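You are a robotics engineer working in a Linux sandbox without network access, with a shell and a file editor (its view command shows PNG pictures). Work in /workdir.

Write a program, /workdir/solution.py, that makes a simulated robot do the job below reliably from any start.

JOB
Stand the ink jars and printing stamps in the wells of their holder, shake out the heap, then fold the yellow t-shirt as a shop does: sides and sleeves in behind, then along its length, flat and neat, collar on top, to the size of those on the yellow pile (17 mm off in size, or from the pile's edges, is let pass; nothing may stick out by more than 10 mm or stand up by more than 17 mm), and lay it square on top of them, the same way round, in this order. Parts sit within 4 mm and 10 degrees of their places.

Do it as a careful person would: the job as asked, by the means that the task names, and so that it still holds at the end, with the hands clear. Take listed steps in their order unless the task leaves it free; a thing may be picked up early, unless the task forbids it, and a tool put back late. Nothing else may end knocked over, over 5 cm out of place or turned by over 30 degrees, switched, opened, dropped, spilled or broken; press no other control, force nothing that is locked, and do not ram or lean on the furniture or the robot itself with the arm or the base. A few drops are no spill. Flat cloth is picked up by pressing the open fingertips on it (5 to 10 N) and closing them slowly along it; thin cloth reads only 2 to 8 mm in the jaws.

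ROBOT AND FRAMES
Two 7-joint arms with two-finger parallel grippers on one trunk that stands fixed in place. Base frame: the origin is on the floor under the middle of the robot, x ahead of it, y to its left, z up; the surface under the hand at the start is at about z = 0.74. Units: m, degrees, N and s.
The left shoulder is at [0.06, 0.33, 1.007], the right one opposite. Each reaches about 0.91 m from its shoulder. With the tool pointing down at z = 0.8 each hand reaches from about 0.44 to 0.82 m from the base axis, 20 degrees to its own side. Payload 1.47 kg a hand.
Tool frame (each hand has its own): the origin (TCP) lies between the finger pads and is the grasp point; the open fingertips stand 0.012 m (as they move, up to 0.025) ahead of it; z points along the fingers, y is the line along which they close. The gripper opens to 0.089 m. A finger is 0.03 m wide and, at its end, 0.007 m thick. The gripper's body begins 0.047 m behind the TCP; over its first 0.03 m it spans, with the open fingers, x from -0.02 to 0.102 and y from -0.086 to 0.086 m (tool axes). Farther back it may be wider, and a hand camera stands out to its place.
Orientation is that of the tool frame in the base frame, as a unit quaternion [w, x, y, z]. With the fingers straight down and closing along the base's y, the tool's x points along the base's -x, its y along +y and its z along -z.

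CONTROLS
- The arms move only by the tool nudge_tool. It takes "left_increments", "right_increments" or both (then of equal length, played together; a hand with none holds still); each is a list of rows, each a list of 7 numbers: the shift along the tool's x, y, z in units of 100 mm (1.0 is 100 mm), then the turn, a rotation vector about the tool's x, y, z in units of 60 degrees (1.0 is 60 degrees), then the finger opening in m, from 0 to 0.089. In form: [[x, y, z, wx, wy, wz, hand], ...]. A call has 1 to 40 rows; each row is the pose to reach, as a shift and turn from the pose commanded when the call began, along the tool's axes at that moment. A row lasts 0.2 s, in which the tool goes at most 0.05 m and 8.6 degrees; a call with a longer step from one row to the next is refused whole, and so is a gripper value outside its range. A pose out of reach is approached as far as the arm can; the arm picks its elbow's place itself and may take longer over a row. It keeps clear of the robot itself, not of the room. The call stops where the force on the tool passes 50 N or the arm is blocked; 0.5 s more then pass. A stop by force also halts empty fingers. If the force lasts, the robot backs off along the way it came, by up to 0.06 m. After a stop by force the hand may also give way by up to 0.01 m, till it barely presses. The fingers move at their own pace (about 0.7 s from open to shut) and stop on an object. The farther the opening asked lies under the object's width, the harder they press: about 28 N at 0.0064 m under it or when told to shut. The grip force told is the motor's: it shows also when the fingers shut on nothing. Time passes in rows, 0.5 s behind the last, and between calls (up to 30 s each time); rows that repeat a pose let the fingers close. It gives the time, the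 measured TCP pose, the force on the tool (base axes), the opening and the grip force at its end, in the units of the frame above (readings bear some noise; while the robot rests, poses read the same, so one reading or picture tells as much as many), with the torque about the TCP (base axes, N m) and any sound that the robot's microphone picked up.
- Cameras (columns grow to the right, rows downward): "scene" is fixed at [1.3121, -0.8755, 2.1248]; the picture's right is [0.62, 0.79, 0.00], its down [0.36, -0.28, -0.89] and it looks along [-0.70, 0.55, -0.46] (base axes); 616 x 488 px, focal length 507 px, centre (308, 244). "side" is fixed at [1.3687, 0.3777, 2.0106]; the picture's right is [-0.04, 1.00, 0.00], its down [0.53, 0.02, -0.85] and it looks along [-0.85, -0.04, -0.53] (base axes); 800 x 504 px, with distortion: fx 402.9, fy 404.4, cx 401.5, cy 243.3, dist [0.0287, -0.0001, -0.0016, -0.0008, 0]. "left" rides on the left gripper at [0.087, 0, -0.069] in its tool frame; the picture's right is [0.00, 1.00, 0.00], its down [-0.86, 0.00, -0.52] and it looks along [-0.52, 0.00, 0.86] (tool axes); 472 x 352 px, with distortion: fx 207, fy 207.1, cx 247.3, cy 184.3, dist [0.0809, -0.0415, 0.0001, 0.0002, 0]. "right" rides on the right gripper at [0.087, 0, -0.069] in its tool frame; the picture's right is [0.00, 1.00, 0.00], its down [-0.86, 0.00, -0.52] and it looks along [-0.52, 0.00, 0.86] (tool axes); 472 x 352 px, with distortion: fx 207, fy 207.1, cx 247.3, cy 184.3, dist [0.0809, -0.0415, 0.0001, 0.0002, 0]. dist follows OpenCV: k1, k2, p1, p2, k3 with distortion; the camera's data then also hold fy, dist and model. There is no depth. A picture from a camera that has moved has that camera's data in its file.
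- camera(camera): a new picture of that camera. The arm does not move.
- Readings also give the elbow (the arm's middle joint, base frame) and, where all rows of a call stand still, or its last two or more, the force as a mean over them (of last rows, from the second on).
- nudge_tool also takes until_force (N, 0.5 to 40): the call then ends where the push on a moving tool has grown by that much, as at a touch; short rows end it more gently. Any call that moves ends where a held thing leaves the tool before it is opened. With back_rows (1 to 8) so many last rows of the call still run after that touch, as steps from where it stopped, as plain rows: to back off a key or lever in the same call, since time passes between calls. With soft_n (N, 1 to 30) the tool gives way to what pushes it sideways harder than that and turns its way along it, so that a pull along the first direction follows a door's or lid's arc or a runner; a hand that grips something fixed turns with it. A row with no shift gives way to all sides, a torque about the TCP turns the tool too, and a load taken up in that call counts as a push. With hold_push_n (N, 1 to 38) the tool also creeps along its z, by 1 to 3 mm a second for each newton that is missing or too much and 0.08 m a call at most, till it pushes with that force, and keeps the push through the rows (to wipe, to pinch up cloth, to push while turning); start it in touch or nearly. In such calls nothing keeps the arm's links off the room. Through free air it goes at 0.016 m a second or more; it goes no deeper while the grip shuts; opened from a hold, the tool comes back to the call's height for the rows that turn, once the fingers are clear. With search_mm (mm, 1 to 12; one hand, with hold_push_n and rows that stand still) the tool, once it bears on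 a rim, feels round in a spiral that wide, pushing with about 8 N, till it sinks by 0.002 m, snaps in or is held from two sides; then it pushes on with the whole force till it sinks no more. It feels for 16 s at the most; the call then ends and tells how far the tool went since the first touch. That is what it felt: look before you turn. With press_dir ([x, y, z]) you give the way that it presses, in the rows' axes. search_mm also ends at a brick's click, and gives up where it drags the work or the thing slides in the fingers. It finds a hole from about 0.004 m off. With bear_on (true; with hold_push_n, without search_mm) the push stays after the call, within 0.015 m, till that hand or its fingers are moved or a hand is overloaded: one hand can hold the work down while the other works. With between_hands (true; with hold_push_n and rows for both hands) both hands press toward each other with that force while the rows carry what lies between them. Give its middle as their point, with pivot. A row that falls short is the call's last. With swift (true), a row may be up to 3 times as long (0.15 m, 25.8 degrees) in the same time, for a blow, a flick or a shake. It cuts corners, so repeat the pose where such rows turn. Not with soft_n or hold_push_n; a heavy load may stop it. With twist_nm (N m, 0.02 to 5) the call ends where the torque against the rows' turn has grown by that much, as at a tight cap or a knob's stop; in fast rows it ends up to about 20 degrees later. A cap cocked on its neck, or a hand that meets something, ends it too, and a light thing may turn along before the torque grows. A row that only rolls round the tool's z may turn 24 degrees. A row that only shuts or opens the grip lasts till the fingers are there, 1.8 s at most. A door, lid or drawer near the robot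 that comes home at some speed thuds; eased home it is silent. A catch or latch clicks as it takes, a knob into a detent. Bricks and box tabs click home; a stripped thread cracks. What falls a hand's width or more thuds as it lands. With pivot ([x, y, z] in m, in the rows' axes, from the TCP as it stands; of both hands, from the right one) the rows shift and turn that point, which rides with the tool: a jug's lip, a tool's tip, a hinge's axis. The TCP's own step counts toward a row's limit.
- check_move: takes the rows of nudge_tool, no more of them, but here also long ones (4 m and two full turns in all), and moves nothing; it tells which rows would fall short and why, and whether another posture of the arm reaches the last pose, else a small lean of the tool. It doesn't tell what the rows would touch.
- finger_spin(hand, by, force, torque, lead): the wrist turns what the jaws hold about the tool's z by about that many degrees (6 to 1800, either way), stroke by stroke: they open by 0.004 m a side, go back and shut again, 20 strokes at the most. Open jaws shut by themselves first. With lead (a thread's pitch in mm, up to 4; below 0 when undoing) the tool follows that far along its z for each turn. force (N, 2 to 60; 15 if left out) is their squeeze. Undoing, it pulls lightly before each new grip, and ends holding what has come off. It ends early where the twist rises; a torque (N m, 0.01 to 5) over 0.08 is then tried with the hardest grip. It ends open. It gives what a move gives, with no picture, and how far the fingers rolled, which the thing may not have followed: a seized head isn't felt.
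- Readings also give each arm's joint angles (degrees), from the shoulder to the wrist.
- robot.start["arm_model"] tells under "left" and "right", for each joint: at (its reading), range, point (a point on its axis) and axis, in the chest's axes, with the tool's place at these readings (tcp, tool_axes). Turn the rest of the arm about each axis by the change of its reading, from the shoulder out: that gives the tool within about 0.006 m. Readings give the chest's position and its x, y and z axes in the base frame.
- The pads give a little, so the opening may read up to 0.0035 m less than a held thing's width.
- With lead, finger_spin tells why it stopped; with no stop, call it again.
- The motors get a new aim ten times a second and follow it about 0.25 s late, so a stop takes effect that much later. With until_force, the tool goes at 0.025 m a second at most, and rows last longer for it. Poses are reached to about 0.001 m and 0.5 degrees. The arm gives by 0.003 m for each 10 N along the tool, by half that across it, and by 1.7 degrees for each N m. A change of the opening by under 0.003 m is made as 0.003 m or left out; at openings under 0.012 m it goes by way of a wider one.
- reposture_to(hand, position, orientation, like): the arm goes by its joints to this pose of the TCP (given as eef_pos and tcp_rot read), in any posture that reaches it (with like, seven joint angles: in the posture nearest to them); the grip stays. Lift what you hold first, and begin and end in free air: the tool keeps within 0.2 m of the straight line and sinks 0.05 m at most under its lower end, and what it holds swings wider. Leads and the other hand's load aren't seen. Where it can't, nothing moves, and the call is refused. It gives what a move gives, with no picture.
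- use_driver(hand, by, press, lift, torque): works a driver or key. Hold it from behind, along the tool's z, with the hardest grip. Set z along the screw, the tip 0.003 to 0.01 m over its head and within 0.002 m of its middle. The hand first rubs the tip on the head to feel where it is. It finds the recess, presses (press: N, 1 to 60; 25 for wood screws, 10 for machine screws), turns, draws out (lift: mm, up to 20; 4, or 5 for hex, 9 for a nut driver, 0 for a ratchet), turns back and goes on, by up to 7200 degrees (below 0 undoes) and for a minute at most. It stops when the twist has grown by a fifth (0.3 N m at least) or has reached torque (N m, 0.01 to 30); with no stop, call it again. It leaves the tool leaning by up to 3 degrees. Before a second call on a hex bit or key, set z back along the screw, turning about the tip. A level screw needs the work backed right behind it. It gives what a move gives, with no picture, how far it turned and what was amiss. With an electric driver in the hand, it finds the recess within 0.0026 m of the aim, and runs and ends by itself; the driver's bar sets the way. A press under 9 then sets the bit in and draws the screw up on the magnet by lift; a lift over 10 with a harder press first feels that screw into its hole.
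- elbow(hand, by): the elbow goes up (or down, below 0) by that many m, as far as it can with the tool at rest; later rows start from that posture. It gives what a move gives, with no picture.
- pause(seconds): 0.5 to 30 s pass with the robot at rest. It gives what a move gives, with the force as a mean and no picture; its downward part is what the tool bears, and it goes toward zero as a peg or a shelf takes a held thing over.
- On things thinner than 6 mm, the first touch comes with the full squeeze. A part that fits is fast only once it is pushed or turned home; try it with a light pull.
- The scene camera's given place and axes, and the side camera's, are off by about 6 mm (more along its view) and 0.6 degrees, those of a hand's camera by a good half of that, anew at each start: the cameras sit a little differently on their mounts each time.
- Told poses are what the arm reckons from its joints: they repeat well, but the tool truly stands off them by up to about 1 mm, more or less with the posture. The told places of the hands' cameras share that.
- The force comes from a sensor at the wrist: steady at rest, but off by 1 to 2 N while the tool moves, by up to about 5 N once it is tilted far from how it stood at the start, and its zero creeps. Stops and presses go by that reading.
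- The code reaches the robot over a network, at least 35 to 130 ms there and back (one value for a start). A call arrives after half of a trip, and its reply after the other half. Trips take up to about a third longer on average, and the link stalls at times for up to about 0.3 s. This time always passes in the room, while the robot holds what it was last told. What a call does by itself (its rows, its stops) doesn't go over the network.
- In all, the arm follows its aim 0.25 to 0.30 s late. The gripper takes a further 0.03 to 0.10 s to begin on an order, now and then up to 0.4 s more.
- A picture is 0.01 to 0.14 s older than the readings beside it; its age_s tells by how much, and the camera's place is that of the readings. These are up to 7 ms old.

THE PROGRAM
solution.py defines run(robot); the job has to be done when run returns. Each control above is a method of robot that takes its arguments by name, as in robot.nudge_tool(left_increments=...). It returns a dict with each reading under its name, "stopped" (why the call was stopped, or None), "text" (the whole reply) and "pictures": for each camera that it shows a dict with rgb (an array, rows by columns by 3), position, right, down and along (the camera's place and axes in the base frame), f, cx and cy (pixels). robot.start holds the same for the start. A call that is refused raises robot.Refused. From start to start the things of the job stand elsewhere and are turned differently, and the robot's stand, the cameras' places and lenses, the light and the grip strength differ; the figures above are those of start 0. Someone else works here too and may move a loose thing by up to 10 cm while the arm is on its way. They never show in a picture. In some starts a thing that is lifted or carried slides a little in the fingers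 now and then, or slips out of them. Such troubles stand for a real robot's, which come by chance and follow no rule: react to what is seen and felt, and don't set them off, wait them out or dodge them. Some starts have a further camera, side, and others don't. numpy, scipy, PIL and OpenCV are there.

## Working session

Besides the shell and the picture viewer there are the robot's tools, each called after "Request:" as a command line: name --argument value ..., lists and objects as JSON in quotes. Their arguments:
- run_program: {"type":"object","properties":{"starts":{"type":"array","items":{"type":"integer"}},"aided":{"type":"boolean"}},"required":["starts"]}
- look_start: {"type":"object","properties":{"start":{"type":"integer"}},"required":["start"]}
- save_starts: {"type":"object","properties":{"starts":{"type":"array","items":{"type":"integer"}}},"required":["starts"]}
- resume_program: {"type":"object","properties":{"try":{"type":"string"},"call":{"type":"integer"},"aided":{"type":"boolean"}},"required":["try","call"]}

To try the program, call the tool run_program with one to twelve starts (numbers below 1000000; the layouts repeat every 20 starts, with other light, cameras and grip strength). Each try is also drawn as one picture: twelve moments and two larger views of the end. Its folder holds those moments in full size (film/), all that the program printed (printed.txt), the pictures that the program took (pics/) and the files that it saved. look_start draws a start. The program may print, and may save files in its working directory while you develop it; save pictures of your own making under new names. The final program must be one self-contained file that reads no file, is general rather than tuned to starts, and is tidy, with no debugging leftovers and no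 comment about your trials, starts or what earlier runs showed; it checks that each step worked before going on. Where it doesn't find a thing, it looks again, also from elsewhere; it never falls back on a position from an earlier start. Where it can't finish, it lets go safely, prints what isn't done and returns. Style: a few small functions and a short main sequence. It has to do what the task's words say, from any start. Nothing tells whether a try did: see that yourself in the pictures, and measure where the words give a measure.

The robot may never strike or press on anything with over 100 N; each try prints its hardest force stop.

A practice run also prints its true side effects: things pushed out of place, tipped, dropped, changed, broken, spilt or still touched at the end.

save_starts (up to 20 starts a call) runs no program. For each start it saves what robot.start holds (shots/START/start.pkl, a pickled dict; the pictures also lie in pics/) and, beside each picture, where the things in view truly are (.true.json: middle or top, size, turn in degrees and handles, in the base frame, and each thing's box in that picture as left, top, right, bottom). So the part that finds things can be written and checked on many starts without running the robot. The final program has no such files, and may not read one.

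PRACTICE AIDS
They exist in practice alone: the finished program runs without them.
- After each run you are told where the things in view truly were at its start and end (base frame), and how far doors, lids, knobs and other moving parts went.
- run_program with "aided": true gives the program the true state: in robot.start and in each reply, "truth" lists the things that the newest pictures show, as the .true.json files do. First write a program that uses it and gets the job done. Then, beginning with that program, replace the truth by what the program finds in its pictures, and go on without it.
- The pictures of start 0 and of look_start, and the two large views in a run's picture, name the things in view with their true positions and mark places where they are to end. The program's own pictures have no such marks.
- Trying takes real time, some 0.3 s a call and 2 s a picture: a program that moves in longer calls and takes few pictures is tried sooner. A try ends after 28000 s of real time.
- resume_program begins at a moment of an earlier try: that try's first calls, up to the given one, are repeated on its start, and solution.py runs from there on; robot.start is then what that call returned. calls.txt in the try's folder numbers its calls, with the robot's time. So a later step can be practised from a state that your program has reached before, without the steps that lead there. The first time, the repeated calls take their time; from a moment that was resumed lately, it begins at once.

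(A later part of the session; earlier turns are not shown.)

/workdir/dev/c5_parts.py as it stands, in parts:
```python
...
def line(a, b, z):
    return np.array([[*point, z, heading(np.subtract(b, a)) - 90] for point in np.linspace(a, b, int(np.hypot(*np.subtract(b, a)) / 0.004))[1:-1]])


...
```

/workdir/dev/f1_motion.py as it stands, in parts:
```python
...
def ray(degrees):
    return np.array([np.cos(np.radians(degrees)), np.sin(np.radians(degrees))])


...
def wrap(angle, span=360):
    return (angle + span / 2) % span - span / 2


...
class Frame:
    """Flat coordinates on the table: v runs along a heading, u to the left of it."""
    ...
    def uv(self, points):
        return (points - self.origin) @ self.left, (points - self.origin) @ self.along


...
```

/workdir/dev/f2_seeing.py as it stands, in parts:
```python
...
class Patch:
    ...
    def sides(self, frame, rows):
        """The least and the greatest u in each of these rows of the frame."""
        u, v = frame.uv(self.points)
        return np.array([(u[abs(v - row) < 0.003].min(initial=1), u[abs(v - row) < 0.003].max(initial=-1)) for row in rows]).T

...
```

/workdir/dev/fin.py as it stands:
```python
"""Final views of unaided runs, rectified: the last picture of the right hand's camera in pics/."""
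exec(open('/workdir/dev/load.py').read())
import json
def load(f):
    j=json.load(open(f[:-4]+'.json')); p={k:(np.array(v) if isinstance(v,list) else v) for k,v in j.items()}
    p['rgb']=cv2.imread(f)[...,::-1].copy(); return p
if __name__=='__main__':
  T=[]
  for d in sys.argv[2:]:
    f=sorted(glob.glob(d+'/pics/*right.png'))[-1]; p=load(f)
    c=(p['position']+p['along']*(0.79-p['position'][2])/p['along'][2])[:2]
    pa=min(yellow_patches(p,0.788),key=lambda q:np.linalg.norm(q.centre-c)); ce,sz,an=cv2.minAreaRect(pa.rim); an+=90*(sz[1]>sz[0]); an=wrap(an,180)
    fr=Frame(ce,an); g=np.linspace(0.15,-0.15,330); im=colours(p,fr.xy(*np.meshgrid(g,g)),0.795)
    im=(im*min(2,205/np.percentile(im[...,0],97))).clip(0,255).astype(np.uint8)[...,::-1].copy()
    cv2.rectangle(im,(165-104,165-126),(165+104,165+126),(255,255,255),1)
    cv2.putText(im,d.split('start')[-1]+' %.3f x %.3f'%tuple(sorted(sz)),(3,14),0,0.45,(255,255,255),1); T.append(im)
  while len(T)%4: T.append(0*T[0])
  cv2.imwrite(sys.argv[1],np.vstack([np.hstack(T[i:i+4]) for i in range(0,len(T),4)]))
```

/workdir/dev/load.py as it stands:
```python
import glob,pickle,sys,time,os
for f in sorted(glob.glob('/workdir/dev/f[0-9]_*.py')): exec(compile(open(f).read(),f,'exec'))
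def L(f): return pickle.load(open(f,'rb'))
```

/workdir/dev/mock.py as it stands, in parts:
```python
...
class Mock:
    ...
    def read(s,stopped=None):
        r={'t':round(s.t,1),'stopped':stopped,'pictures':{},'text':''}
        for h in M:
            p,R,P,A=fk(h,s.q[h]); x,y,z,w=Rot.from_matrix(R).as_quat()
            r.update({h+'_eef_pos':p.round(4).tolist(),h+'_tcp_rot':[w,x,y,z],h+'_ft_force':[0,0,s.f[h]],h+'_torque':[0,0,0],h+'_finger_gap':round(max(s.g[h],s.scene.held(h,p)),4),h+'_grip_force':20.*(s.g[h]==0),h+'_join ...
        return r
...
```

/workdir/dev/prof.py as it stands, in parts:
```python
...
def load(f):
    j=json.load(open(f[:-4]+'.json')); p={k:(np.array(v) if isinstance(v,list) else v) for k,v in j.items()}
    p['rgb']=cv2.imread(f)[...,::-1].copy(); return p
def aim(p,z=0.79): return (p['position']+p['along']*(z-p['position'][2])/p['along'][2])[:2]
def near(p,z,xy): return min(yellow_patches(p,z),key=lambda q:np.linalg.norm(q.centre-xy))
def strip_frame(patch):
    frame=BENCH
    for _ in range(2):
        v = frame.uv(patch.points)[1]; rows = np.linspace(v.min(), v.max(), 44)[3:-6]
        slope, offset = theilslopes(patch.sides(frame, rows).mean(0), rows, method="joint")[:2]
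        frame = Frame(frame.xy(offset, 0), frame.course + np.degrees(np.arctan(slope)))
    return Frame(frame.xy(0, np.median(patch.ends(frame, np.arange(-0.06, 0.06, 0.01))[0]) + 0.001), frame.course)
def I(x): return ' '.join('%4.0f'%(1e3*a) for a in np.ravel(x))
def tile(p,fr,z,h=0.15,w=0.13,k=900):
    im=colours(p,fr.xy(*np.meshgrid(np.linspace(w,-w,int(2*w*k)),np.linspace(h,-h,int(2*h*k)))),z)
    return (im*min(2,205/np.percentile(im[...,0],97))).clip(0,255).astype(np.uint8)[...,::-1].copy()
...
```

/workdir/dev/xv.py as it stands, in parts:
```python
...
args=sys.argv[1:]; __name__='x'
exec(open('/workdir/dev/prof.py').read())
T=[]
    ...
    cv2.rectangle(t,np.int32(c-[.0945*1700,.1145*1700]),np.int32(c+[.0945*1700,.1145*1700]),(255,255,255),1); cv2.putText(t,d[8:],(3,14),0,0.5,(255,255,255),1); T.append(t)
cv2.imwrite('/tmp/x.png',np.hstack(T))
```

Request:
run_program --starts '[312,313,314,315,316,317,318,319,320,321,322,323]'

```text
start 312: the program ran to its end; ended at 421 s after 215 calls; force stops 0; side effects: none; picture: runs/033_start312/film.png
truly, at the start (base frame, m): fabric ink jar middle [0.315, 0.128, 0.775], turned -90.0 degrees; fabric ink jar middle [0.383, 0.14, 0.775], turned -90.0 degrees; fabric ink jar middle [0.451, 0.128, 0.775], turned -90.0 degrees; printing stamp middle [0.516, 0.133, 0.767], turned -90.0 degrees; printing stamp middle [0.572, 0.133, 0.767], turned -90.0 degrees; yellow t-shirt middle [0.317, -0.151, 0.772], its own corners (two of the hem, then the upper outer ends) [[0.396, -0.147, 0.741], [0.324, -0.156, 0.741], [0.268, -0.053, 0.741], [0.372, -0.228, 0.741]], the middle of its top edge [0.233, -0.129, 0.745], 21% lying open; ink holder middle [0.44, 0.246, 0.757], turned -90.0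 degrees; ink board middle [0.44, 0.188, 0.748], turned -90.0 degrees
truly, at the end (base frame, m): fabric ink jar middle [0.324, 0.246, 0.781], turned -90.0 degrees; fabric ink jar middle [0.384, 0.246, 0.781], turned -90.0 degrees; fabric ink jar middle [0.447, 0.246, 0.781], turned -91.0 degrees; printing stamp middle [0.508, 0.245, 0.773], turned -89.0 degrees; printing stamp middle [0.561, 0.245, 0.773], turned -90.0 degrees; yellow t-shirt middle [0.566, -0.744, 0.795], its own corners (two of the hem, then the upper outer ends) [[0.667, -0.707, 0.789], [0.644, -0.798, 0.784], [0.623, -0.721, 0.794], [0.622, -0.749, 0.787]], the middle of its top edge [0.677, -0.754, 0.783], 27% lying open; folded yellow t-shirt middle [0.572, -0.747, 0.771], turned -90.0 degrees; folded yellow t-shirt middle [0.573, -0.747, 0.75], turned -90.0 degrees; ink holder middle [0.44, 0.246, 0.757], turned -90.0 degrees; ink board middle [0.44, 0.188, 0.748], turned -90.0 degrees

start 313: the program ran to its end; ended at 479 s after 240 calls; force stops 0; side effects: none; picture: runs/033_start313/film.png
truly, at the start (base frame, m): fabric ink jar middle [0.315, 0.128, 0.775], turned -90.0 degrees; fabric ink jar middle [0.383, 0.14, 0.775], turned -90.0 degrees; fabric ink jar middle [0.451, 0.128, 0.775], turned -90.0 degrees; printing stamp middle [0.516, 0.133, 0.767], turned -90.0 degrees; printing stamp middle [0.572, 0.133, 0.767], turned -90.0 degrees; yellow t-shirt middle [0.323, -0.133, 0.772], its own corners (two of the hem, then the upper outer ends) [[0.244, -0.138, 0.741], [0.316, -0.129, 0.741], [0.372, -0.231, 0.741], [0.268, -0.056, 0.741]], the middle of its top edge [0.407, -0.155, 0.745], 21% lying open; ink holder middle [0.44, 0.246, 0.757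], turned -90.0 degrees; ink board middle [0.44, 0.188, 0.748], turned -90.0 degrees
truly, at the end (base frame, m): fabric ink jar middle [0.324, 0.248, 0.781], turned -90.0 degrees; fabric ink jar middle [0.385, 0.246, 0.781], turned -90.0 degrees; fabric ink jar middle [0.447, 0.247, 0.781], turned -90.0 degrees; printing stamp middle [0.507, 0.245, 0.773], turned -89.0 degrees; printing stamp middle [0.56, 0.245, 0.773], turned -89.0 degrees; yellow t-shirt middle [0.488, -0.671, 0.793], its own corners (two of the hem, then the upper outer ends) [[0.587, -0.67, 0.797], [0.556, -0.742, 0.79], [0.557, -0.663, 0.796], [0.525, -0.702, 0.786]], the middle of its top edge [0.595, -0.701, 0.784], 28% lying open; folded yellow t-shirt middle [0.494, -0.667, 0.771], turned -110.0 degrees; ink holder middle [0.44, 0.246, 0.757], turned -90.0 degrees; ink board middle [0.44, 0.188, 0.748], turned -90.0 degrees

start 314: the program ran to its end; ended at 507 s after 273 calls; force stops 0; side effects: none; picture: runs/033_start314/film.png
truly, at the start (base frame, m): fabric ink jar middle [0.315, 0.128, 0.775], turned -90.0 degrees; fabric ink jar middle [0.383, 0.14, 0.775], turned -90.0 degrees; fabric ink jar middle [0.451, 0.128, 0.775], turned -90.0 degrees; printing stamp middle [0.516, 0.133, 0.767], turned -90.0 degrees; printing stamp middle [0.572, 0.133, 0.767], turned -90.0 degrees; yellow t-shirt middle [0.317, -0.151, 0.772], its own corners (two of the hem, then the upper outer ends) [[0.396, -0.147, 0.741], [0.324, -0.156, 0.741], [0.268, -0.053, 0.741], [0.372, -0.228, 0.741]], the middle of its top edge [0.233, -0.129, 0.745], 21% lying open; ink holder middle [0.44, 0.246, 0.757], turned -90.0 degrees; ink board middle [0.44, 0.188, 0.748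], turned -90.0 degrees
truly, at the end (base frame, m): fabric ink jar middle [0.322, 0.245, 0.781], turned -90.0 degrees; fabric ink jar middle [0.385, 0.244, 0.781], turned -91.0 degrees; fabric ink jar middle [0.447, 0.244, 0.781], turned -90.0 degrees; printing stamp middle [0.507, 0.244, 0.773], turned -91.0 degrees; printing stamp middle [0.561, 0.243, 0.773], turned -90.0 degrees; yellow t-shirt middle [0.472, -0.649, 0.794], its own corners (two of the hem, then the upper outer ends) [[0.566, -0.618, 0.791], [0.572, -0.696, 0.79], [0.521, -0.612, 0.797], [0.517, -0.659, 0.786]], the middle of its top edge [0.578, -0.652, 0.788], 28% lying open; folded yellow t-shirt middle [0.479, -0.649, 0.771], turned -88.0 degrees; folded yellow t-shirt middle [0.479, -0.647, 0.75], turned -88.0 degrees; ink holder middle [0.439, 0.245, 0.757], turned -90.0 degrees; ink board middle [0.44, 0.188, 0.748], turned -90.0 degrees

start 315: the program ran to its end; ended at 427 s after 217 calls; force stops 0; side effects: none; picture: runs/033_start315/film.png
truly, at the start (base frame, m): fabric ink jar middle [0.315, 0.128, 0.775], turned -90.0 degrees; fabric ink jar middle [0.383, 0.14, 0.775], turned -90.0 degrees; fabric ink jar middle [0.451, 0.128, 0.775], turned -90.0 degrees; printing stamp middle [0.516, 0.133, 0.767], turned -90.0 degrees; printing stamp middle [0.572, 0.133, 0.767], turned -90.0 degrees; yellow t-shirt middle [0.317, -0.151, 0.772], its own corners (two of the hem, then the upper outer ends) [[0.396, -0.147, 0.741], [0.324, -0.156, 0.741], [0.268, -0.053, 0.741], [0.372, -0.228, 0.741]], the middle of its top edge [0.233, -0.129, 0.745], 21% lying open; ink holder middle [0.44, 0.246, 0.757], turned -90.0 degrees; ink board middle [0.44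, 0.188, 0.748], turned -90.0 degrees
truly, at the end (base frame, m): fabric ink jar middle [0.324, 0.246, 0.781], turned -90.0 degrees; fabric ink jar middle [0.385, 0.246, 0.781], turned -90.0 degrees; fabric ink jar middle [0.445, 0.246, 0.781], turned -90.0 degrees; printing stamp middle [0.507, 0.247, 0.773], turned -91.0 degrees; printing stamp middle [0.561, 0.248, 0.773], turned -91.0 degrees; yellow t-shirt middle [0.646, -0.636, 0.794], its own corners (two of the hem, then the upper outer ends) [[0.762, -0.626, 0.787], [0.71, -0.709, 0.789], [0.693, -0.601, 0.795], [0.677, -0.666, 0.786]], the middle of its top edge [0.758, -0.642, 0.786], 27% lying open; folded yellow t-shirt middle [0.657, -0.636, 0.771], turned -101.0 degrees; folded yellow t-shirt middle [0.656, -0.643, 0.75], turned -102.0 degrees; ink holder middle [0.44, 0.247, 0.757], turned -90.0 degrees; ink board middle [0.44, 0.188, 0.748], turned -90.0 degrees

start 316: the program ran to its end; ended at 444 s after 216 calls; force stops 0; side effects: none; picture: runs/033_start316/film.png
truly, at the start (base frame, m): fabric ink jar middle [0.315, 0.128, 0.775], turned -90.0 degrees; fabric ink jar middle [0.383, 0.14, 0.775], turned -90.0 degrees; fabric ink jar middle [0.451, 0.128, 0.775], turned -90.0 degrees; printing stamp middle [0.516, 0.133, 0.767], turned -90.0 degrees; printing stamp middle [0.572, 0.133, 0.767], turned -90.0 degrees; yellow t-shirt middle [0.323, -0.133, 0.772], its own corners (two of the hem, then the upper outer ends) [[0.244, -0.138, 0.741], [0.316, -0.129, 0.741], [0.372, -0.231, 0.741], [0.268, -0.056, 0.741]], the middle of its top edge [0.407, -0.155, 0.745], 21% lying open; ink holder middle [0.44, 0.246, 0.757], turned -90.0 degrees; ink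 board middle [0.44, 0.188, 0.748], turned -90.0 degrees
truly, at the end (base frame, m): fabric ink jar middle [0.323, 0.246, 0.781], turned -90.0 degrees; fabric ink jar middle [0.385, 0.245, 0.781], turned -90.0 degrees; fabric ink jar middle [0.448, 0.246, 0.781], turned -90.0 degrees; printing stamp middle [0.506, 0.247, 0.773], turned -90.0 degrees; printing stamp middle [0.562, 0.246, 0.773], turned -90.0 degrees; yellow t-shirt middle [0.684, -0.717, 0.794], its own corners (two of the hem, then the upper outer ends) [[0.779, -0.73, 0.792], [0.767, -0.778, 0.791], [0.735, -0.7, 0.808], [0.722, -0.722, 0.787]], the middle of its top edge [0.79, -0.747, 0.783], 28% lying open; folded yellow t-shirt middle [0.69, -0.713, 0.771], turned -107.0 degrees; folded yellow t-shirt middle [0.689, -0.717, 0.75], turned -108.0 degrees; ink holder middle [0.44, 0.246, 0.757], turned -90.0 degrees; ink board middle [0.44, 0.188, 0.748], turned -90.0 degrees

start 317: the program ran to its end; ended at 413 s after 212 calls; force stops 0; side effects: none; picture: runs/033_start317/film.png
truly, at the start (base frame, m): fabric ink jar middle [0.315, 0.128, 0.775], turned -90.0 degrees; fabric ink jar middle [0.383, 0.14, 0.775], turned -90.0 degrees; fabric ink jar middle [0.451, 0.128, 0.775], turned -90.0 degrees; printing stamp middle [0.516, 0.133, 0.767], turned -90.0 degrees; printing stamp middle [0.572, 0.133, 0.767], turned -90.0 degrees; yellow t-shirt middle [0.323, -0.133, 0.772], its own corners (two of the hem, then the upper outer ends) [[0.244, -0.138, 0.741], [0.316, -0.129, 0.741], [0.372, -0.231, 0.741], [0.268, -0.056, 0.741]], the middle of its top edge [0.407, -0.155, 0.745], 21% lying open; ink board middle [0.44, 0.188, 0.748], turned -90.0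 degrees; ink holder middle [0.44, 0.246, 0.757], turned -90.0 degrees
truly, at the end (base frame, m): fabric ink jar middle [0.322, 0.245, 0.781], turned -90.0 degrees; fabric ink jar middle [0.384, 0.245, 0.781], turned -90.0 degrees; fabric ink jar middle [0.447, 0.245, 0.781], turned -90.0 degrees; printing stamp middle [0.507, 0.245, 0.773], turned -89.0 degrees; printing stamp middle [0.56, 0.246, 0.773], turned -90.0 degrees; yellow t-shirt middle [0.529, -0.642, 0.794], its own corners (two of the hem, then the upper outer ends) [[0.622, -0.556, 0.788], [0.63, -0.636, 0.793], [0.542, -0.589, 0.795], [0.573, -0.678, 0.793]], the middle of its top edge [0.62, -0.595, 0.788], 26% lying open; folded yellow t-shirt middle [0.531, -0.639, 0.771], turned -65.0 degrees; folded yellow t-shirt middle [0.531, -0.646, 0.75], turned -65.0 degrees; ink holder middle [0.44, 0.246, 0.757], turned -90.0 degrees; ink board middle [0.44, 0.188, 0.748], turned -90.0 degrees

start 318: the program ran to its end; ended at 404 s after 200 calls; force stops 0; side effects: none; picture: runs/033_start318/film.png
truly, at the start (base frame, m): fabric ink jar middle [0.315, 0.128, 0.775], turned -90.0 degrees; fabric ink jar middle [0.383, 0.14, 0.775], turned -90.0 degrees; fabric ink jar middle [0.451, 0.128, 0.775], turned -90.0 degrees; printing stamp middle [0.516, 0.133, 0.767], turned -90.0 degrees; printing stamp middle [0.572, 0.133, 0.767], turned -90.0 degrees; yellow t-shirt middle [0.317, -0.151, 0.772], its own corners (two of the hem, then the upper outer ends) [[0.396, -0.147, 0.741], [0.324, -0.156, 0.741], [0.268, -0.053, 0.741], [0.372, -0.228, 0.741]], the middle of its top edge [0.233, -0.129, 0.745], 21% lying open; ink holder middle [0.44, 0.246, 0.757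], turned -90.0 degrees; ink board middle [0.44, 0.188, 0.748], turned -90.0 degrees
truly, at the end (base frame, m): fabric ink jar middle [0.322, 0.245, 0.781], turned -90.0 degrees; fabric ink jar middle [0.383, 0.246, 0.781], turned -90.0 degrees; fabric ink jar middle [0.445, 0.245, 0.781], turned -90.0 degrees; printing stamp middle [0.507, 0.246, 0.773], turned -89.0 degrees; printing stamp middle [0.561, 0.246, 0.773], turned -90.0 degrees; yellow t-shirt middle [0.477, -0.712, 0.795], its own corners (two of the hem, then the upper outer ends) [[0.589, -0.712, 0.788], [0.533, -0.764, 0.792], [0.513, -0.7, 0.797], [0.524, -0.724, 0.787]], the middle of its top edge [0.58, -0.747, 0.783], 26% lying open; ink holder middle [0.44, 0.246, 0.757], turned -90.0 degrees; ink board middle [0.44, 0.188, 0.748], turned -90.0 degrees

start 319: the program ran to its end; ended at 399 s after 200 calls; force stops 0; side effects: none; picture: runs/033_start319/film.png
truly, at the start (base frame, m): fabric ink jar middle [0.315, 0.128, 0.775], turned -90.0 degrees; fabric ink jar middle [0.383, 0.14, 0.775], turned -90.0 degrees; fabric ink jar middle [0.451, 0.128, 0.775], turned -90.0 degrees; printing stamp middle [0.516, 0.133, 0.767], turned -90.0 degrees; printing stamp middle [0.572, 0.133, 0.767], turned -90.0 degrees; yellow t-shirt middle [0.317, -0.151, 0.772], its own corners (two of the hem, then the upper outer ends) [[0.396, -0.147, 0.741], [0.324, -0.156, 0.741], [0.268, -0.053, 0.741], [0.372, -0.228, 0.741]], the middle of its top edge [0.233, -0.129, 0.745], 21% lying open; ink holder middle [0.44, 0.246, 0.757], turned -90.0 degrees; ink board middle [0.44, 0.188, 0.748], turned -90.0 degrees
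truly, at the end (base frame, m): fabric ink jar middle [0.322, 0.245, 0.781], turned -91.0 degrees; fabric ink jar middle [0.384, 0.246, 0.781], turned -90.0 degrees; fabric ink jar middle [0.446, 0.246, 0.781], turned -90.0 degrees; printing stamp middle [0.508, 0.246, 0.773], turned -90.0 degrees; printing stamp middle [0.562, 0.246, 0.773], turned -90.0 degrees; yellow t-shirt middle [0.537, -0.646, 0.794], its own corners (two of the hem, then the upper outer ends) [[0.637, -0.628, 0.791], [0.619, -0.688, 0.791], [0.583, -0.603, 0.797], [0.594, -0.643, 0.787]], the middle of its top edge [0.644, -0.664, 0.783], 27% lying open; folded yellow t-shirt middle [0.541, -0.65, 0.771], turned -96.0 degrees; folded yellow t-shirt middle [0.537, -0.658, 0.75], turned -98.0 degrees; ink holder middle [0.44, 0.246, 0.757], turned -90.0 degrees; ink board middle [0.44, 0.188, 0.748], turned -90.0 degrees

start 320: the program ran to its end; ended at 449 s after 224 calls; force stops 0; side effects: none; picture: runs/033_start320/film.png
truly, at the start (base frame, m): fabric ink jar middle [0.315, 0.128, 0.775], turned -90.0 degrees; fabric ink jar middle [0.383, 0.14, 0.775], turned -90.0 degrees; fabric ink jar middle [0.451, 0.128, 0.775], turned -90.0 degrees; printing stamp middle [0.516, 0.133, 0.767], turned -90.0 degrees; printing stamp middle [0.572, 0.133, 0.767], turned -90.0 degrees; yellow t-shirt middle [0.323, -0.133, 0.772], its own corners (two of the hem, then the upper outer ends) [[0.244, -0.137, 0.741], [0.316, -0.128, 0.741], [0.372, -0.231, 0.741], [0.268, -0.056, 0.741]], the middle of its top edge [0.407, -0.155, 0.745], 21% lying open; ink holder middle [0.44, 0.246, 0.757], turned -90.0 degrees; ink board middle [0.44, 0.188, 0.748], turned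 -90.0 degrees
truly, at the end (base frame, m): fabric ink jar middle [0.324, 0.245, 0.781], turned -90.0 degrees; fabric ink jar middle [0.386, 0.246, 0.781], turned -90.0 degrees; fabric ink jar middle [0.448, 0.245, 0.781], turned -90.0 degrees; printing stamp middle [0.507, 0.246, 0.773], turned -90.0 degrees; printing stamp middle [0.561, 0.246, 0.773], turned -90.0 degrees; yellow t-shirt middle [0.553, -0.663, 0.794], its own corners (two of the hem, then the upper outer ends) [[0.642, -0.602, 0.788], [0.663, -0.653, 0.785], [0.561, -0.598, 0.798], [0.597, -0.657, 0.792]], the middle of its top edge [0.655, -0.632, 0.788], 27% lying open; folded yellow t-shirt middle [0.56, -0.658, 0.771], turned -65.0 degrees; folded yellow t-shirt middle [0.56, -0.666, 0.75], turned -66.0 degrees; ink holder middle [0.44, 0.246, 0.757], turned -90.0 degrees; ink board middle [0.44, 0.188, 0.748], turned -90.0 degrees

start 321: the program ran to its end; ended at 460 s after 223 calls; force stops 0; side effects: none; picture: runs/033_start321/film.png
truly, at the start (base frame, m): fabric ink jar middle [0.315, 0.128, 0.775], turned -90.0 degrees; fabric ink jar middle [0.383, 0.14, 0.775], turned -90.0 degrees; fabric ink jar middle [0.451, 0.128, 0.775], turned -90.0 degrees; printing stamp middle [0.516, 0.133, 0.767], turned -90.0 degrees; printing stamp middle [0.572, 0.133, 0.767], turned -90.0 degrees; yellow t-shirt middle [0.323, -0.133, 0.772], its own corners (two of the hem, then the upper outer ends) [[0.244, -0.137, 0.741], [0.316, -0.128, 0.741], [0.372, -0.231, 0.741], [0.268, -0.056, 0.741]], the middle of its top edge [0.407, -0.155, 0.745], 21% lying open; ink holder middle [0.44, 0.246, 0.757], turned -90.0 degrees; ink board middle [0.44, 0.188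, 0.748], turned -90.0 degrees
truly, at the end (base frame, m): fabric ink jar middle [0.323, 0.246, 0.781], turned -91.0 degrees; fabric ink jar middle [0.384, 0.246, 0.781], turned -90.0 degrees; fabric ink jar middle [0.448, 0.246, 0.781], turned -90.0 degrees; printing stamp middle [0.508, 0.246, 0.773], turned -90.0 degrees; printing stamp middle [0.561, 0.246, 0.773], turned -89.0 degrees; yellow t-shirt middle [0.59, -0.641, 0.794], its own corners (two of the hem, then the upper outer ends) [[0.665, -0.569, 0.79], [0.698, -0.634, 0.783], [0.588, -0.599, 0.798], [0.618, -0.65, 0.791]], the middle of its top edge [0.689, -0.59, 0.783], 28% lying open; folded yellow t-shirt middle [0.604, -0.639, 0.771], turned -64.0 degrees; folded yellow t-shirt middle [0.603, -0.647, 0.75], turned -66.0 degrees; ink holder middle [0.44, 0.246, 0.757], turned -90.0 degrees; ink board middle [0.44, 0.188, 0.748], turned -90.0 degrees

start 322: the program ran to its end; ended at 429 s after 212 calls; force stops 0; side effects: none; picture: runs/033_start322/film.png
truly, at the start (base frame, m): fabric ink jar middle [0.315, 0.128, 0.775], turned -90.0 degrees; fabric ink jar middle [0.383, 0.14, 0.775], turned -90.0 degrees; fabric ink jar middle [0.451, 0.128, 0.775], turned -90.0 degrees; printing stamp middle [0.516, 0.133, 0.767], turned -90.0 degrees; printing stamp middle [0.572, 0.133, 0.767], turned -90.0 degrees; yellow t-shirt middle [0.317, -0.151, 0.772], its own corners (two of the hem, then the upper outer ends) [[0.396, -0.147, 0.741], [0.324, -0.156, 0.741], [0.268, -0.053, 0.741], [0.372, -0.228, 0.741]], the middle of its top edge [0.233, -0.129, 0.745], 21% lying open; ink holder middle [0.44, 0.246, 0.757], turned -90.0 degrees; ink board middle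 [0.44, 0.188, 0.748], turned -90.0 degrees
truly, at the end (base frame, m): fabric ink jar middle [0.323, 0.245, 0.781], turned -90.0 degrees; fabric ink jar middle [0.384, 0.245, 0.781], turned -91.0 degrees; fabric ink jar middle [0.447, 0.245, 0.781], turned -90.0 degrees; printing stamp middle [0.507, 0.245, 0.773], turned -90.0 degrees; printing stamp middle [0.56, 0.246, 0.773], turned -90.0 degrees; yellow t-shirt middle [0.576, -0.702, 0.793], its own corners (two of the hem, then the upper outer ends) [[0.687, -0.693, 0.786], [0.655, -0.792, 0.787], [0.62, -0.662, 0.795], [0.61, -0.752, 0.801]], the middle of its top edge [0.685, -0.715, 0.784], 28% lying open; ink holder middle [0.44, 0.246, 0.757], turned -90.0 degrees; ink board middle [0.44, 0.188, 0.748], turned -90.0 degrees

start 323: the program ran to its end; ended at 416 s after 216 calls; force stops 0; side effects: none; picture: runs/033_start323/film.png
truly, at the start (base frame, m): fabric ink jar middle [0.315, 0.128, 0.775], turned -90.0 degrees; fabric ink jar middle [0.383, 0.14, 0.775], turned -90.0 degrees; fabric ink jar middle [0.451, 0.128, 0.775], turned -90.0 degrees; printing stamp middle [0.516, 0.133, 0.767], turned -90.0 degrees; printing stamp middle [0.572, 0.133, 0.767], turned -90.0 degrees; yellow t-shirt middle [0.323, -0.133, 0.772], its own corners (two of the hem, then the upper outer ends) [[0.244, -0.138, 0.741], [0.316, -0.129, 0.741], [0.372, -0.231, 0.741], [0.268, -0.056, 0.741]], the middle of its top edge [0.407, -0.155, 0.745], 21% lying open; ink holder middle [0.44, 0.246, 0.757], turned -90.0 degrees; ink board middle [0.44, 0.188, 0.748], turned -90.0 degrees
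truly, at the end (base frame, m): fabric ink jar middle [0.323, 0.247, 0.781], turned -90.0 degrees; fabric ink jar middle [0.386, 0.246, 0.781], turned -90.0 degrees; fabric ink jar middle [0.448, 0.247, 0.781], turned -90.0 degrees; printing stamp middle [0.508, 0.246, 0.773], turned -90.0 degrees; printing stamp middle [0.561, 0.245, 0.773], turned -89.0 degrees; yellow t-shirt middle [0.57, -0.712, 0.795], its own corners (two of the hem, then the upper outer ends) [[0.669, -0.703, 0.792], [0.634, -0.777, 0.783], [0.627, -0.668, 0.796], [0.625, -0.719, 0.79]], the middle of its top edge [0.681, -0.718, 0.783], 26% lying open; folded yellow t-shirt middle [0.577, -0.713, 0.771], turned -96.0 degrees; folded yellow t-shirt middle [0.573, -0.72, 0.75], turned -98.0 degrees; ink holder middle [0.44, 0.246, 0.757], turned -90.0 degrees; ink board middle [0.44, 0.188, 0.748], turned -90.0 degrees
```

```bash
cd /workdir/dev; cat ../runs/033_*/printed.txt; python3 fin2.py /tmp/fin2.png ../runs/033_*; python3 prof.py /tmp/p33.png ../runs/033_*; python3 fin.py /tmp/fin.png ../runs/033_*
```

```text
312 n 4 pile 185 x 223 stack 198 x 231 beyond L 8 R 5 fold 2 collar 5
313 n 4 pile 185 x 224 stack 197 x 238 beyond L 2 R 10 fold 2 collar 12
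314 n 4 pile 183 x 221 stack 198 x 227 beyond L 3 R 12 fold 4 collar 2
315 n 4 pile 178 x 216 stack 194 x 228 beyond L 6 R 10 fold 5 collar 7
316 n 2 pile 181 x 219 stack 192 x 229 beyond L 2 R 10 fold 1 collar 8
317 n 2 pile 184 x 221 stack 189 x 230 beyond L 2 R 3 fold 1 collar 7
318 n 2 pile 180 x 219 stack 186 x 229 beyond L 3 R 3 fold 3 collar 7
319 n 2 pile 185 x 222 stack 192 x 233 beyond L 4 R 3 fold 2 collar 9
320 n 4 pile 183 x 218 stack 192 x 224 beyond L 3 R 6 fold 2 collar 3
321 n 4 pile 182 x 219 stack 191 x 231 beyond L 8 R 0 fold 8 collar 4
322 n 4 pile 182 x 219 stack 199 x 227 beyond L 5 R 12 fold 4 collar 4
323 n 2 pile 183 x 220 stack 187 x 231 beyond L 4 R 1 fold 2 collar 9
033_start312  190  184  175  172  170  168 L 428  |  172  171  184  193  195 max 199 len 230 f-114 |  172  173  184  191  194 max 198 len 231 f-114
033_start313  184  182  174  171  177  174 L 432  |  169  180  188  197  195 max 197 len 237 f-114 |  172  181  188  196  195 max 197 len 238 f-114
033_start314  187  175  179  175  181  177 L 426  |  176  178  190  201  196 max 201 len 228 f-114 |  178  180  192  194  194 max 198 len 227 f-115
033_start315  180  171  159  159  165  161 L 424  |  167  174  178  194  188 max 197 len 227 f-113 |  168  173  180  190  188 max 194 len 228 f-113
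033_start316  182  184  178  173  176  178 L 424  |  177  177  184  188  188 max 192 len 229 f-111
033_start317  175  173  161  158  165  163 L 425  |  166  172  176  182  188 max 189 len 230 f-112
033_start318  179  169  167  167  171  173 L 428  |  170  174  181  183  183 max 186 len 229 f-112
033_start319  176  176  173  171  172  173 L 436  |  170  174  178  184  191 max 192 len 233 f-114
033_start320  174  177  172  170  168  167 L 425  |  170  174  180  192  192 max 196 len 224 f-111 |  170  174  180  190  184 max 192 len 224 f-111
033_start321  184  175  175  175  176  173 L 424  |  179  179  186  190  191 max 192 len 231 f-117 |  178  179  185  189  190 max 191 len 231 f-117
033_start322  172  171  171  167  171  167 L 429  |  172  173  185  195  198 max 198 len 228 f-112 |  173  174  189  195  197 max 199 len 227 f-113
033_start323  173  167  167  163  171  167 L 422  |  169  173  176  185  187 max 187 len 231 f-112
```

View /tmp/fin2.png

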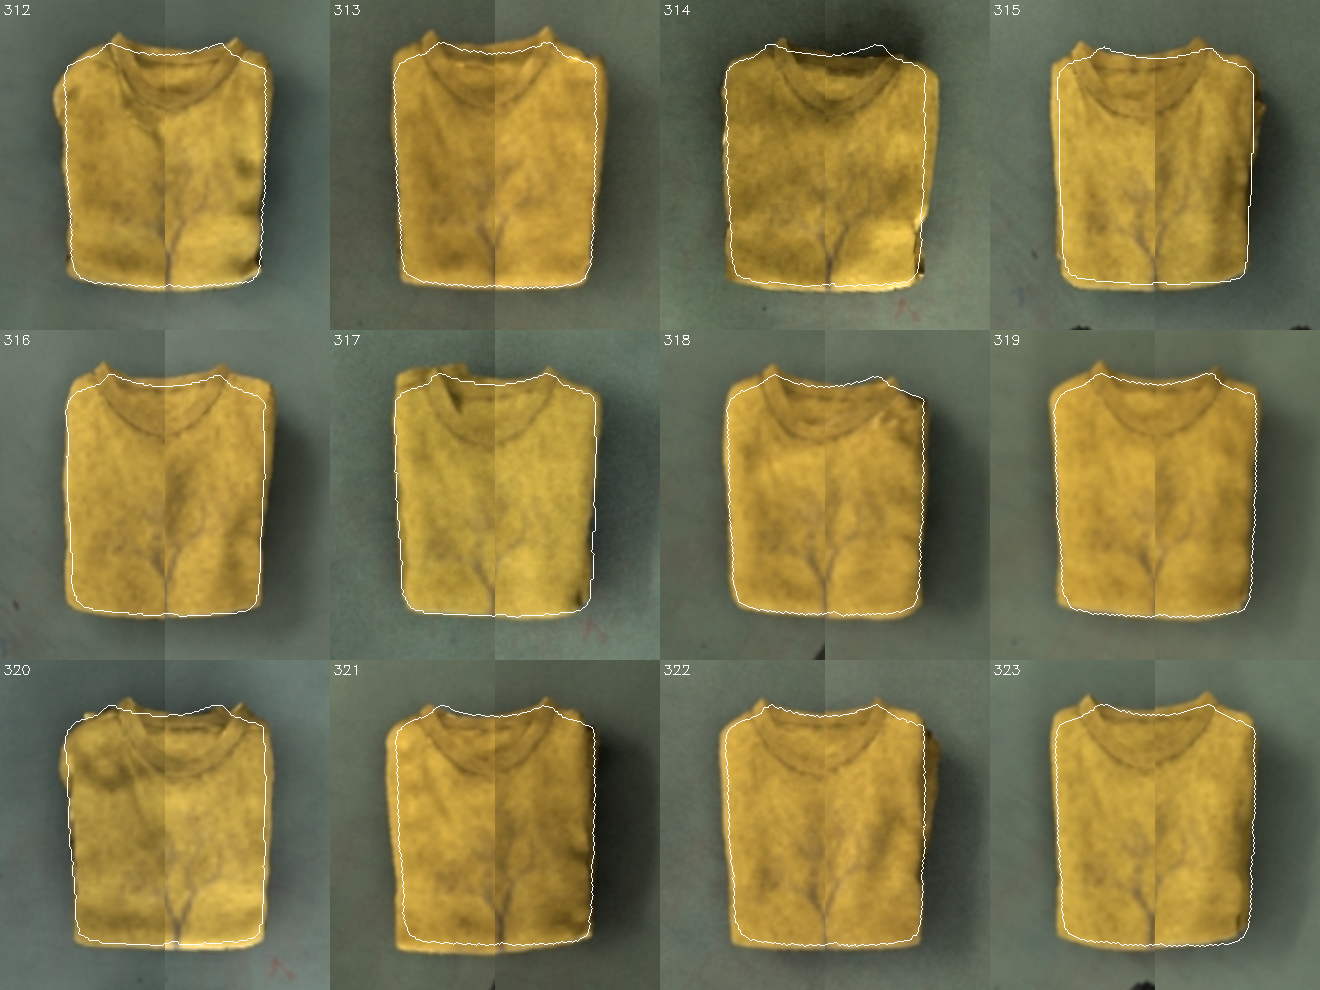

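```bash
cd /workdir/dev; cat > skew.py <<'EOF'
import sys
args=sys.argv[1:]; __name__='x'
exec(open('/workdir/dev/prof.py').read())
R=[]
for d in args:
    fs=sorted(glob.glob(d+'/shot_*.pkl'))
    for i,f in enumerate(fs):
        if f.endswith('_P.pkl') and not fs[i-1].endswith('_P.pkl') or d[8:11] in('031','032') and i==len(fs)-1:
            a,b=(L(fs[i-1]) if f.endswith('_P.pkl') else L(fs[0])),L(f)
            pl=[x for g in fs[:i+1] for x in L(g)['all'] or [] if 'folded' in x['name'] and x['centre'][2]>0.76][-1]; fr=Frame(pl['centre'][:2],wrap(pl['yaw']+90))
            if not a.get('truth') or not b.get('truth'): continue
            sp=near(a,0.748,aim(a)); sf=strip_frame(sp)
            P=lambda t: np.array(t['own_corners']+[t['neck'],t['centre']])[:,:2]
            (u0,v0),(u1,v1)=sf.uv(P(a['truth'])),fr.uv(P(b['truth']))
            row=1e3*np.r_[u0[:5],(u1-u0),v1[:2],v1[4],v0[:2]]; R.append(row); print(d[8:].ljust(13),np.round(row).astype(int))
print('u0: hemL hemR slL slR neck | du: hemL hemR slL slR neck centre | v1 hemL hemR neck | v0 hemL hemR'); print(np.mean(R,0).round(0)); print(np.std(R,0).round(0))
EOF
python3 skew.py ../runs/02[24]_* ../runs/03[12]_*; python3 - <<'EOF'
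import sys
__name__='x'
exec(open('/workdir/dev/prof.py').read())
T=[]
for n in (312,315,322,320,317,314):
    ps=[load(f) for f in sorted(glob.glob(f'../runs/033_start{n}/pics/*right.png'))]
    k=max(i for i,p in enumerate(ps) if p['position'][2]>1.2); bare=ps[k-1]
    pa=near(bare,0.774,aim(bare)); ce,sz,an=cv2.minAreaRect(pa.rim); an+=90*(sz[1]>sz[0]); fr=Frame(np.array(ce),wrap(an,180))
    A,B=(tile(p,fr,0.792,0.135,0.125,1700) for p in ps[-3:-1]); h=A.shape[1]//2; t=np.hstack([A[:,:h],B[:,h:]])
    t=(255*(t/255.)**0.7).astype(np.uint8); cv2.putText(t,str(n),(3,14),0,0.5,(255,255,255),1); cv2.line(t,(10,440),(27,440),(255,255,255),2); T.append(t)
cv2.imwrite('/tmp/x.png',np.vstack([np.hstack(T[:3]),np.hstack(T[3:])]))
EOF
```

```text
022_start0    [ 43 -41  46 -61 -23  -9  21  -7  84  14   4  73  53 109  -5   1]
022_start1    [ 42 -44  41 -75   6  16  -3   0  71  10   3  89  61 105 -11  -1]
022_start10   [ 59 -49  54 -36  -3 -17  14 -12  43  -1  -1  81  75 112  -4  -4]
022_start11   [ 54 -53  55 -44   1  17  16  -9  19  10   0  86  56 104 -12  15]
022_start2    [ 26 -49  28 -83  -7  13   7  -5  91  17   6  86  58 112 -11   5]
022_start4    [ 46 -55  43 -64 -18   7   9 -22  68  14   1  77  46 112 -16  11]
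022_start5    [ 45 -56  24 -78   5  -5  19   6  69   5   5  83  48 113 -12  12]
022_start6    [ 28 -44  18 -51 -17   0 -22 -18  48   5   0  54  84 105   4  -9]
022_start7    [ 21 -53  47 -58 -13   6  20   6  69   6   5  62  64 103   7   9]
022_start8    [ 38 -47  53 -61 -14  61   4   1  73   8   8  86  80 106  -8   3]
022_start9    [ 36 -58  28 -73  -7  35  13   5  53  16   7  90  70 105 -16  13]
024_start117  [ 32 -40  24 -68 -11  15   7  -6  69  18   5  72  61 104 -17  -8]
024_start119  [ 48 -72  35 -44 -13   9  26 -10  30  25   5  88  54 108 -22   8]
024_start204  [ 44 -40  36 -51  -4  52 -12 -35  36   4   0  85  55  95  -9   9]
024_start205  [ 57 -48  43 -66   8  28  -1  -1  41   9   5  86  66 102 -11   9]
024_start207  [ 35 -40  51 -62  -3   4   0 -19  54  12  -2  82  66 105  -4   6]
024_start208  [ 28 -37  27 -66 -18   7 -20  20  70  14   3  83  79 106 -12  -1]
024_start210  [ 33 -59  29 -83   0  33  -2  -7  45  21   8  89  59 101 -19  12]
024_start211  [ 32 -49  38 -76   0  33 -61 -16  84   5   6  89  77 100  -1   3]
024_start212  [ 35 -48  59 -67 -12  -7 -11  -3  77  17   1  77  81 102  -5  -5]
031_start309  [ 24 -47  55 -73 -14  -2   7 -19  41   1  -1  92  84 102   3   6]
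032_start309  [ 24 -47  55 -73 -14  -8  21 -10  56   2   1  92  83  99   3   6]
u0: hemL hemR slL slR neck | du: hemL hemR slL slR neck centre | v1 hemL hemR neck | v0 hemL hemR
[ 38. -49.  40. -64.  -8.  13.   2.  -7.  59.  11.   3.  82.  66. 105.
  -8.   5.]
[11.  8. 12. 13.  8. 20. 19. 12. 19.  7.  3.  9. 12.  5.  8.  7.]
```

View /tmp/x.png

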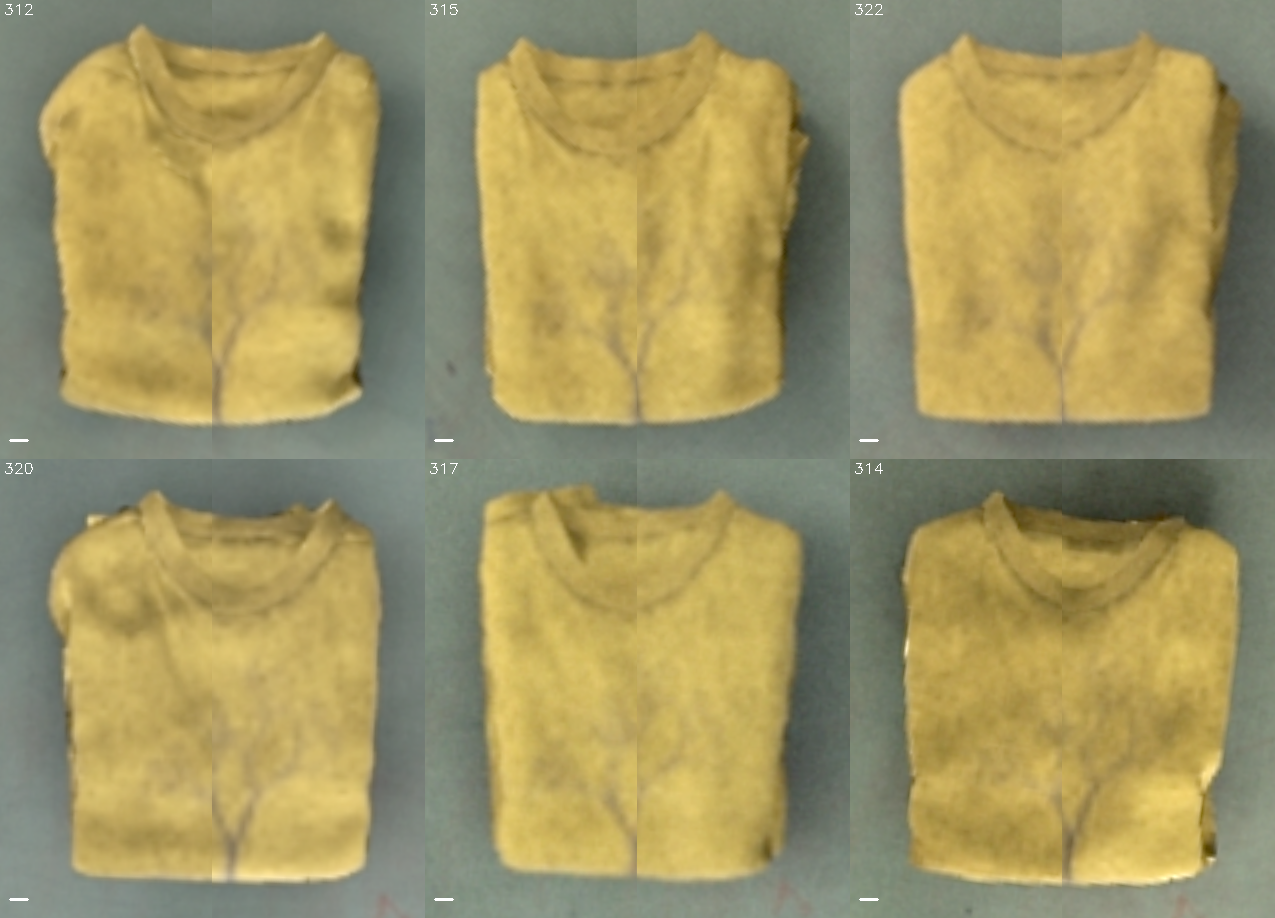

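```bash
cd /workdir/dev; cat > bulge.py <<'EOF'
import sys
args=sys.argv[1:]; __name__='x'
exec(open('/workdir/dev/prof.py').read())
for d in args:
    ps=[load(f) for f in sorted(glob.glob(d+'/pics/*right.png'))]; zs=np.array([p['position'][2] for p in ps])
    ks=[i for i in range(1,len(ps)-2) if 1.2<zs[i]<1.27 and zs[i-1]<1.17 and zs[i+1]<1.17 and zs[i+2]<1.17 and aim(ps[i])[1]>-0.12 and aim(ps[i+1])[1]<-0.12]
    for k in ks:
        bare=ps[k-1]; pa=near(bare,0.774,aim(bare)); ce,sz,an=cv2.minAreaRect(pa.rim); an+=90*(sz[1]>sz[0]); an=wrap(an,180); fr=Frame(np.array(ce)+0.003*ray(an),an)
        pairs=[]
        for p in ps[k+1:]:
            if np.linalg.norm(aim(p)-fr.origin)<0.16 and p['position'][2]<1.17 and len(pairs)<4: pairs.append(p)
            else: break
        s=''
        for a,b in zip(pairs[::2],pairs[1::2]):
            rows=np.linspace(-0.09,0.08,35); o=[]
            for side,p in ((1,a),(-1,b)):
                q=near(p,0.79,fr.origin); e=(side*q.sides(fr,rows)).max(0); sl,of=theilslopes(e,rows,method='joint')[:2]
                o+=[(side*fr.uv(q.points)[0]).max(),(e-sl*rows-of).max(),e.max()-np.median(e)]
            v=fr.uv(near(a,0.79,fr.origin).points)[1]
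            s+=' | '+I(o[:3])+' /'+I(o[3:])+' /'+I([v.min(),v.max()])
        print(d[8:].ljust(13),s)
EOF
python3 bulge.py ../runs/027_* ../runs/033_*
```

```text
027_start300   |  103    3    5 / 105    4    3 /-120  121 |   98    4    2 / 105    2    3 /-119  119
027_start301   |   91    2    2 /  97    3    3 /-125  119
027_start302   |   96    1    7 /  96    2    4 /-117  117
027_start303   |  109    3   11 /  99    4    9 /-126  117 |  104    3    5 /  99    5    9 /-126  118
027_start304   |   93    1    2 /  97    1    4 /-121  117
027_start305   |   99    2    3 / 103    5    9 /-120  116 |   99    2    3 / 101    6    7 /-120  115
027_start306   |   93    2    2 /  92    2    4 /-119  112
027_start307   |  104    2    5 /  90    3    2 /-122  120 |  101    2    3 /  91    2    2 /-121  120
027_start308   |  100    3    8 / 107    7    5 /-120  112 |  101    3    9 / 103    7    6 /-121  113
027_start309   |  106    3   11 /  99    2    6 /-118  119 |  104    2   11 / 101    2    7 /-120  120
027_start310   |   97    3    5 /  97    2    8 /-120  117
027_start311   |   94    4    4 / 100    2    7 /-123  114
033_start312   |  105    4   10 /  94    3    7 /-117  115 |  100    3    8 /  98    1    8 /-117  115
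033_start313   |   94    2    4 / 103    1    6 /-118  121 |   95    2    4 / 102    1    5 /-119  121
033_start314   |  105    5    9 /  96    2    2 /-117  113 |   94    2    3 / 104    1    5 /-118  112
033_start315   |   93    1    3 / 103    8   16 /-117  111 |   95    2    3 /  99    6   13 /-117  112
033_start316   |   92    2    2 / 100    3    8 /-115  116
033_start317   |   94    1    4 /  95    1    7 /-116  115
033_start318   |   93    2    4 /  93    2    3 /-116  115
033_start319   |   96    3    6 /  96    2    8 /-117  118
033_start320   |   93    4    8 / 103    1    7 /-114  109 |   94    6   10 /  98    2    3 /-115  110
033_start321   |  101    2    4 /  91    1    2 /-122  111 |   99    2    4 /  92    1    3 /-122  110
033_start322   |  101    1    6 /  97    3    6 /-116  113 |   96    2    3 / 103    2    9 /-118  111
033_start323   |   95    2    5 /  92    2    6 /-117  114
```

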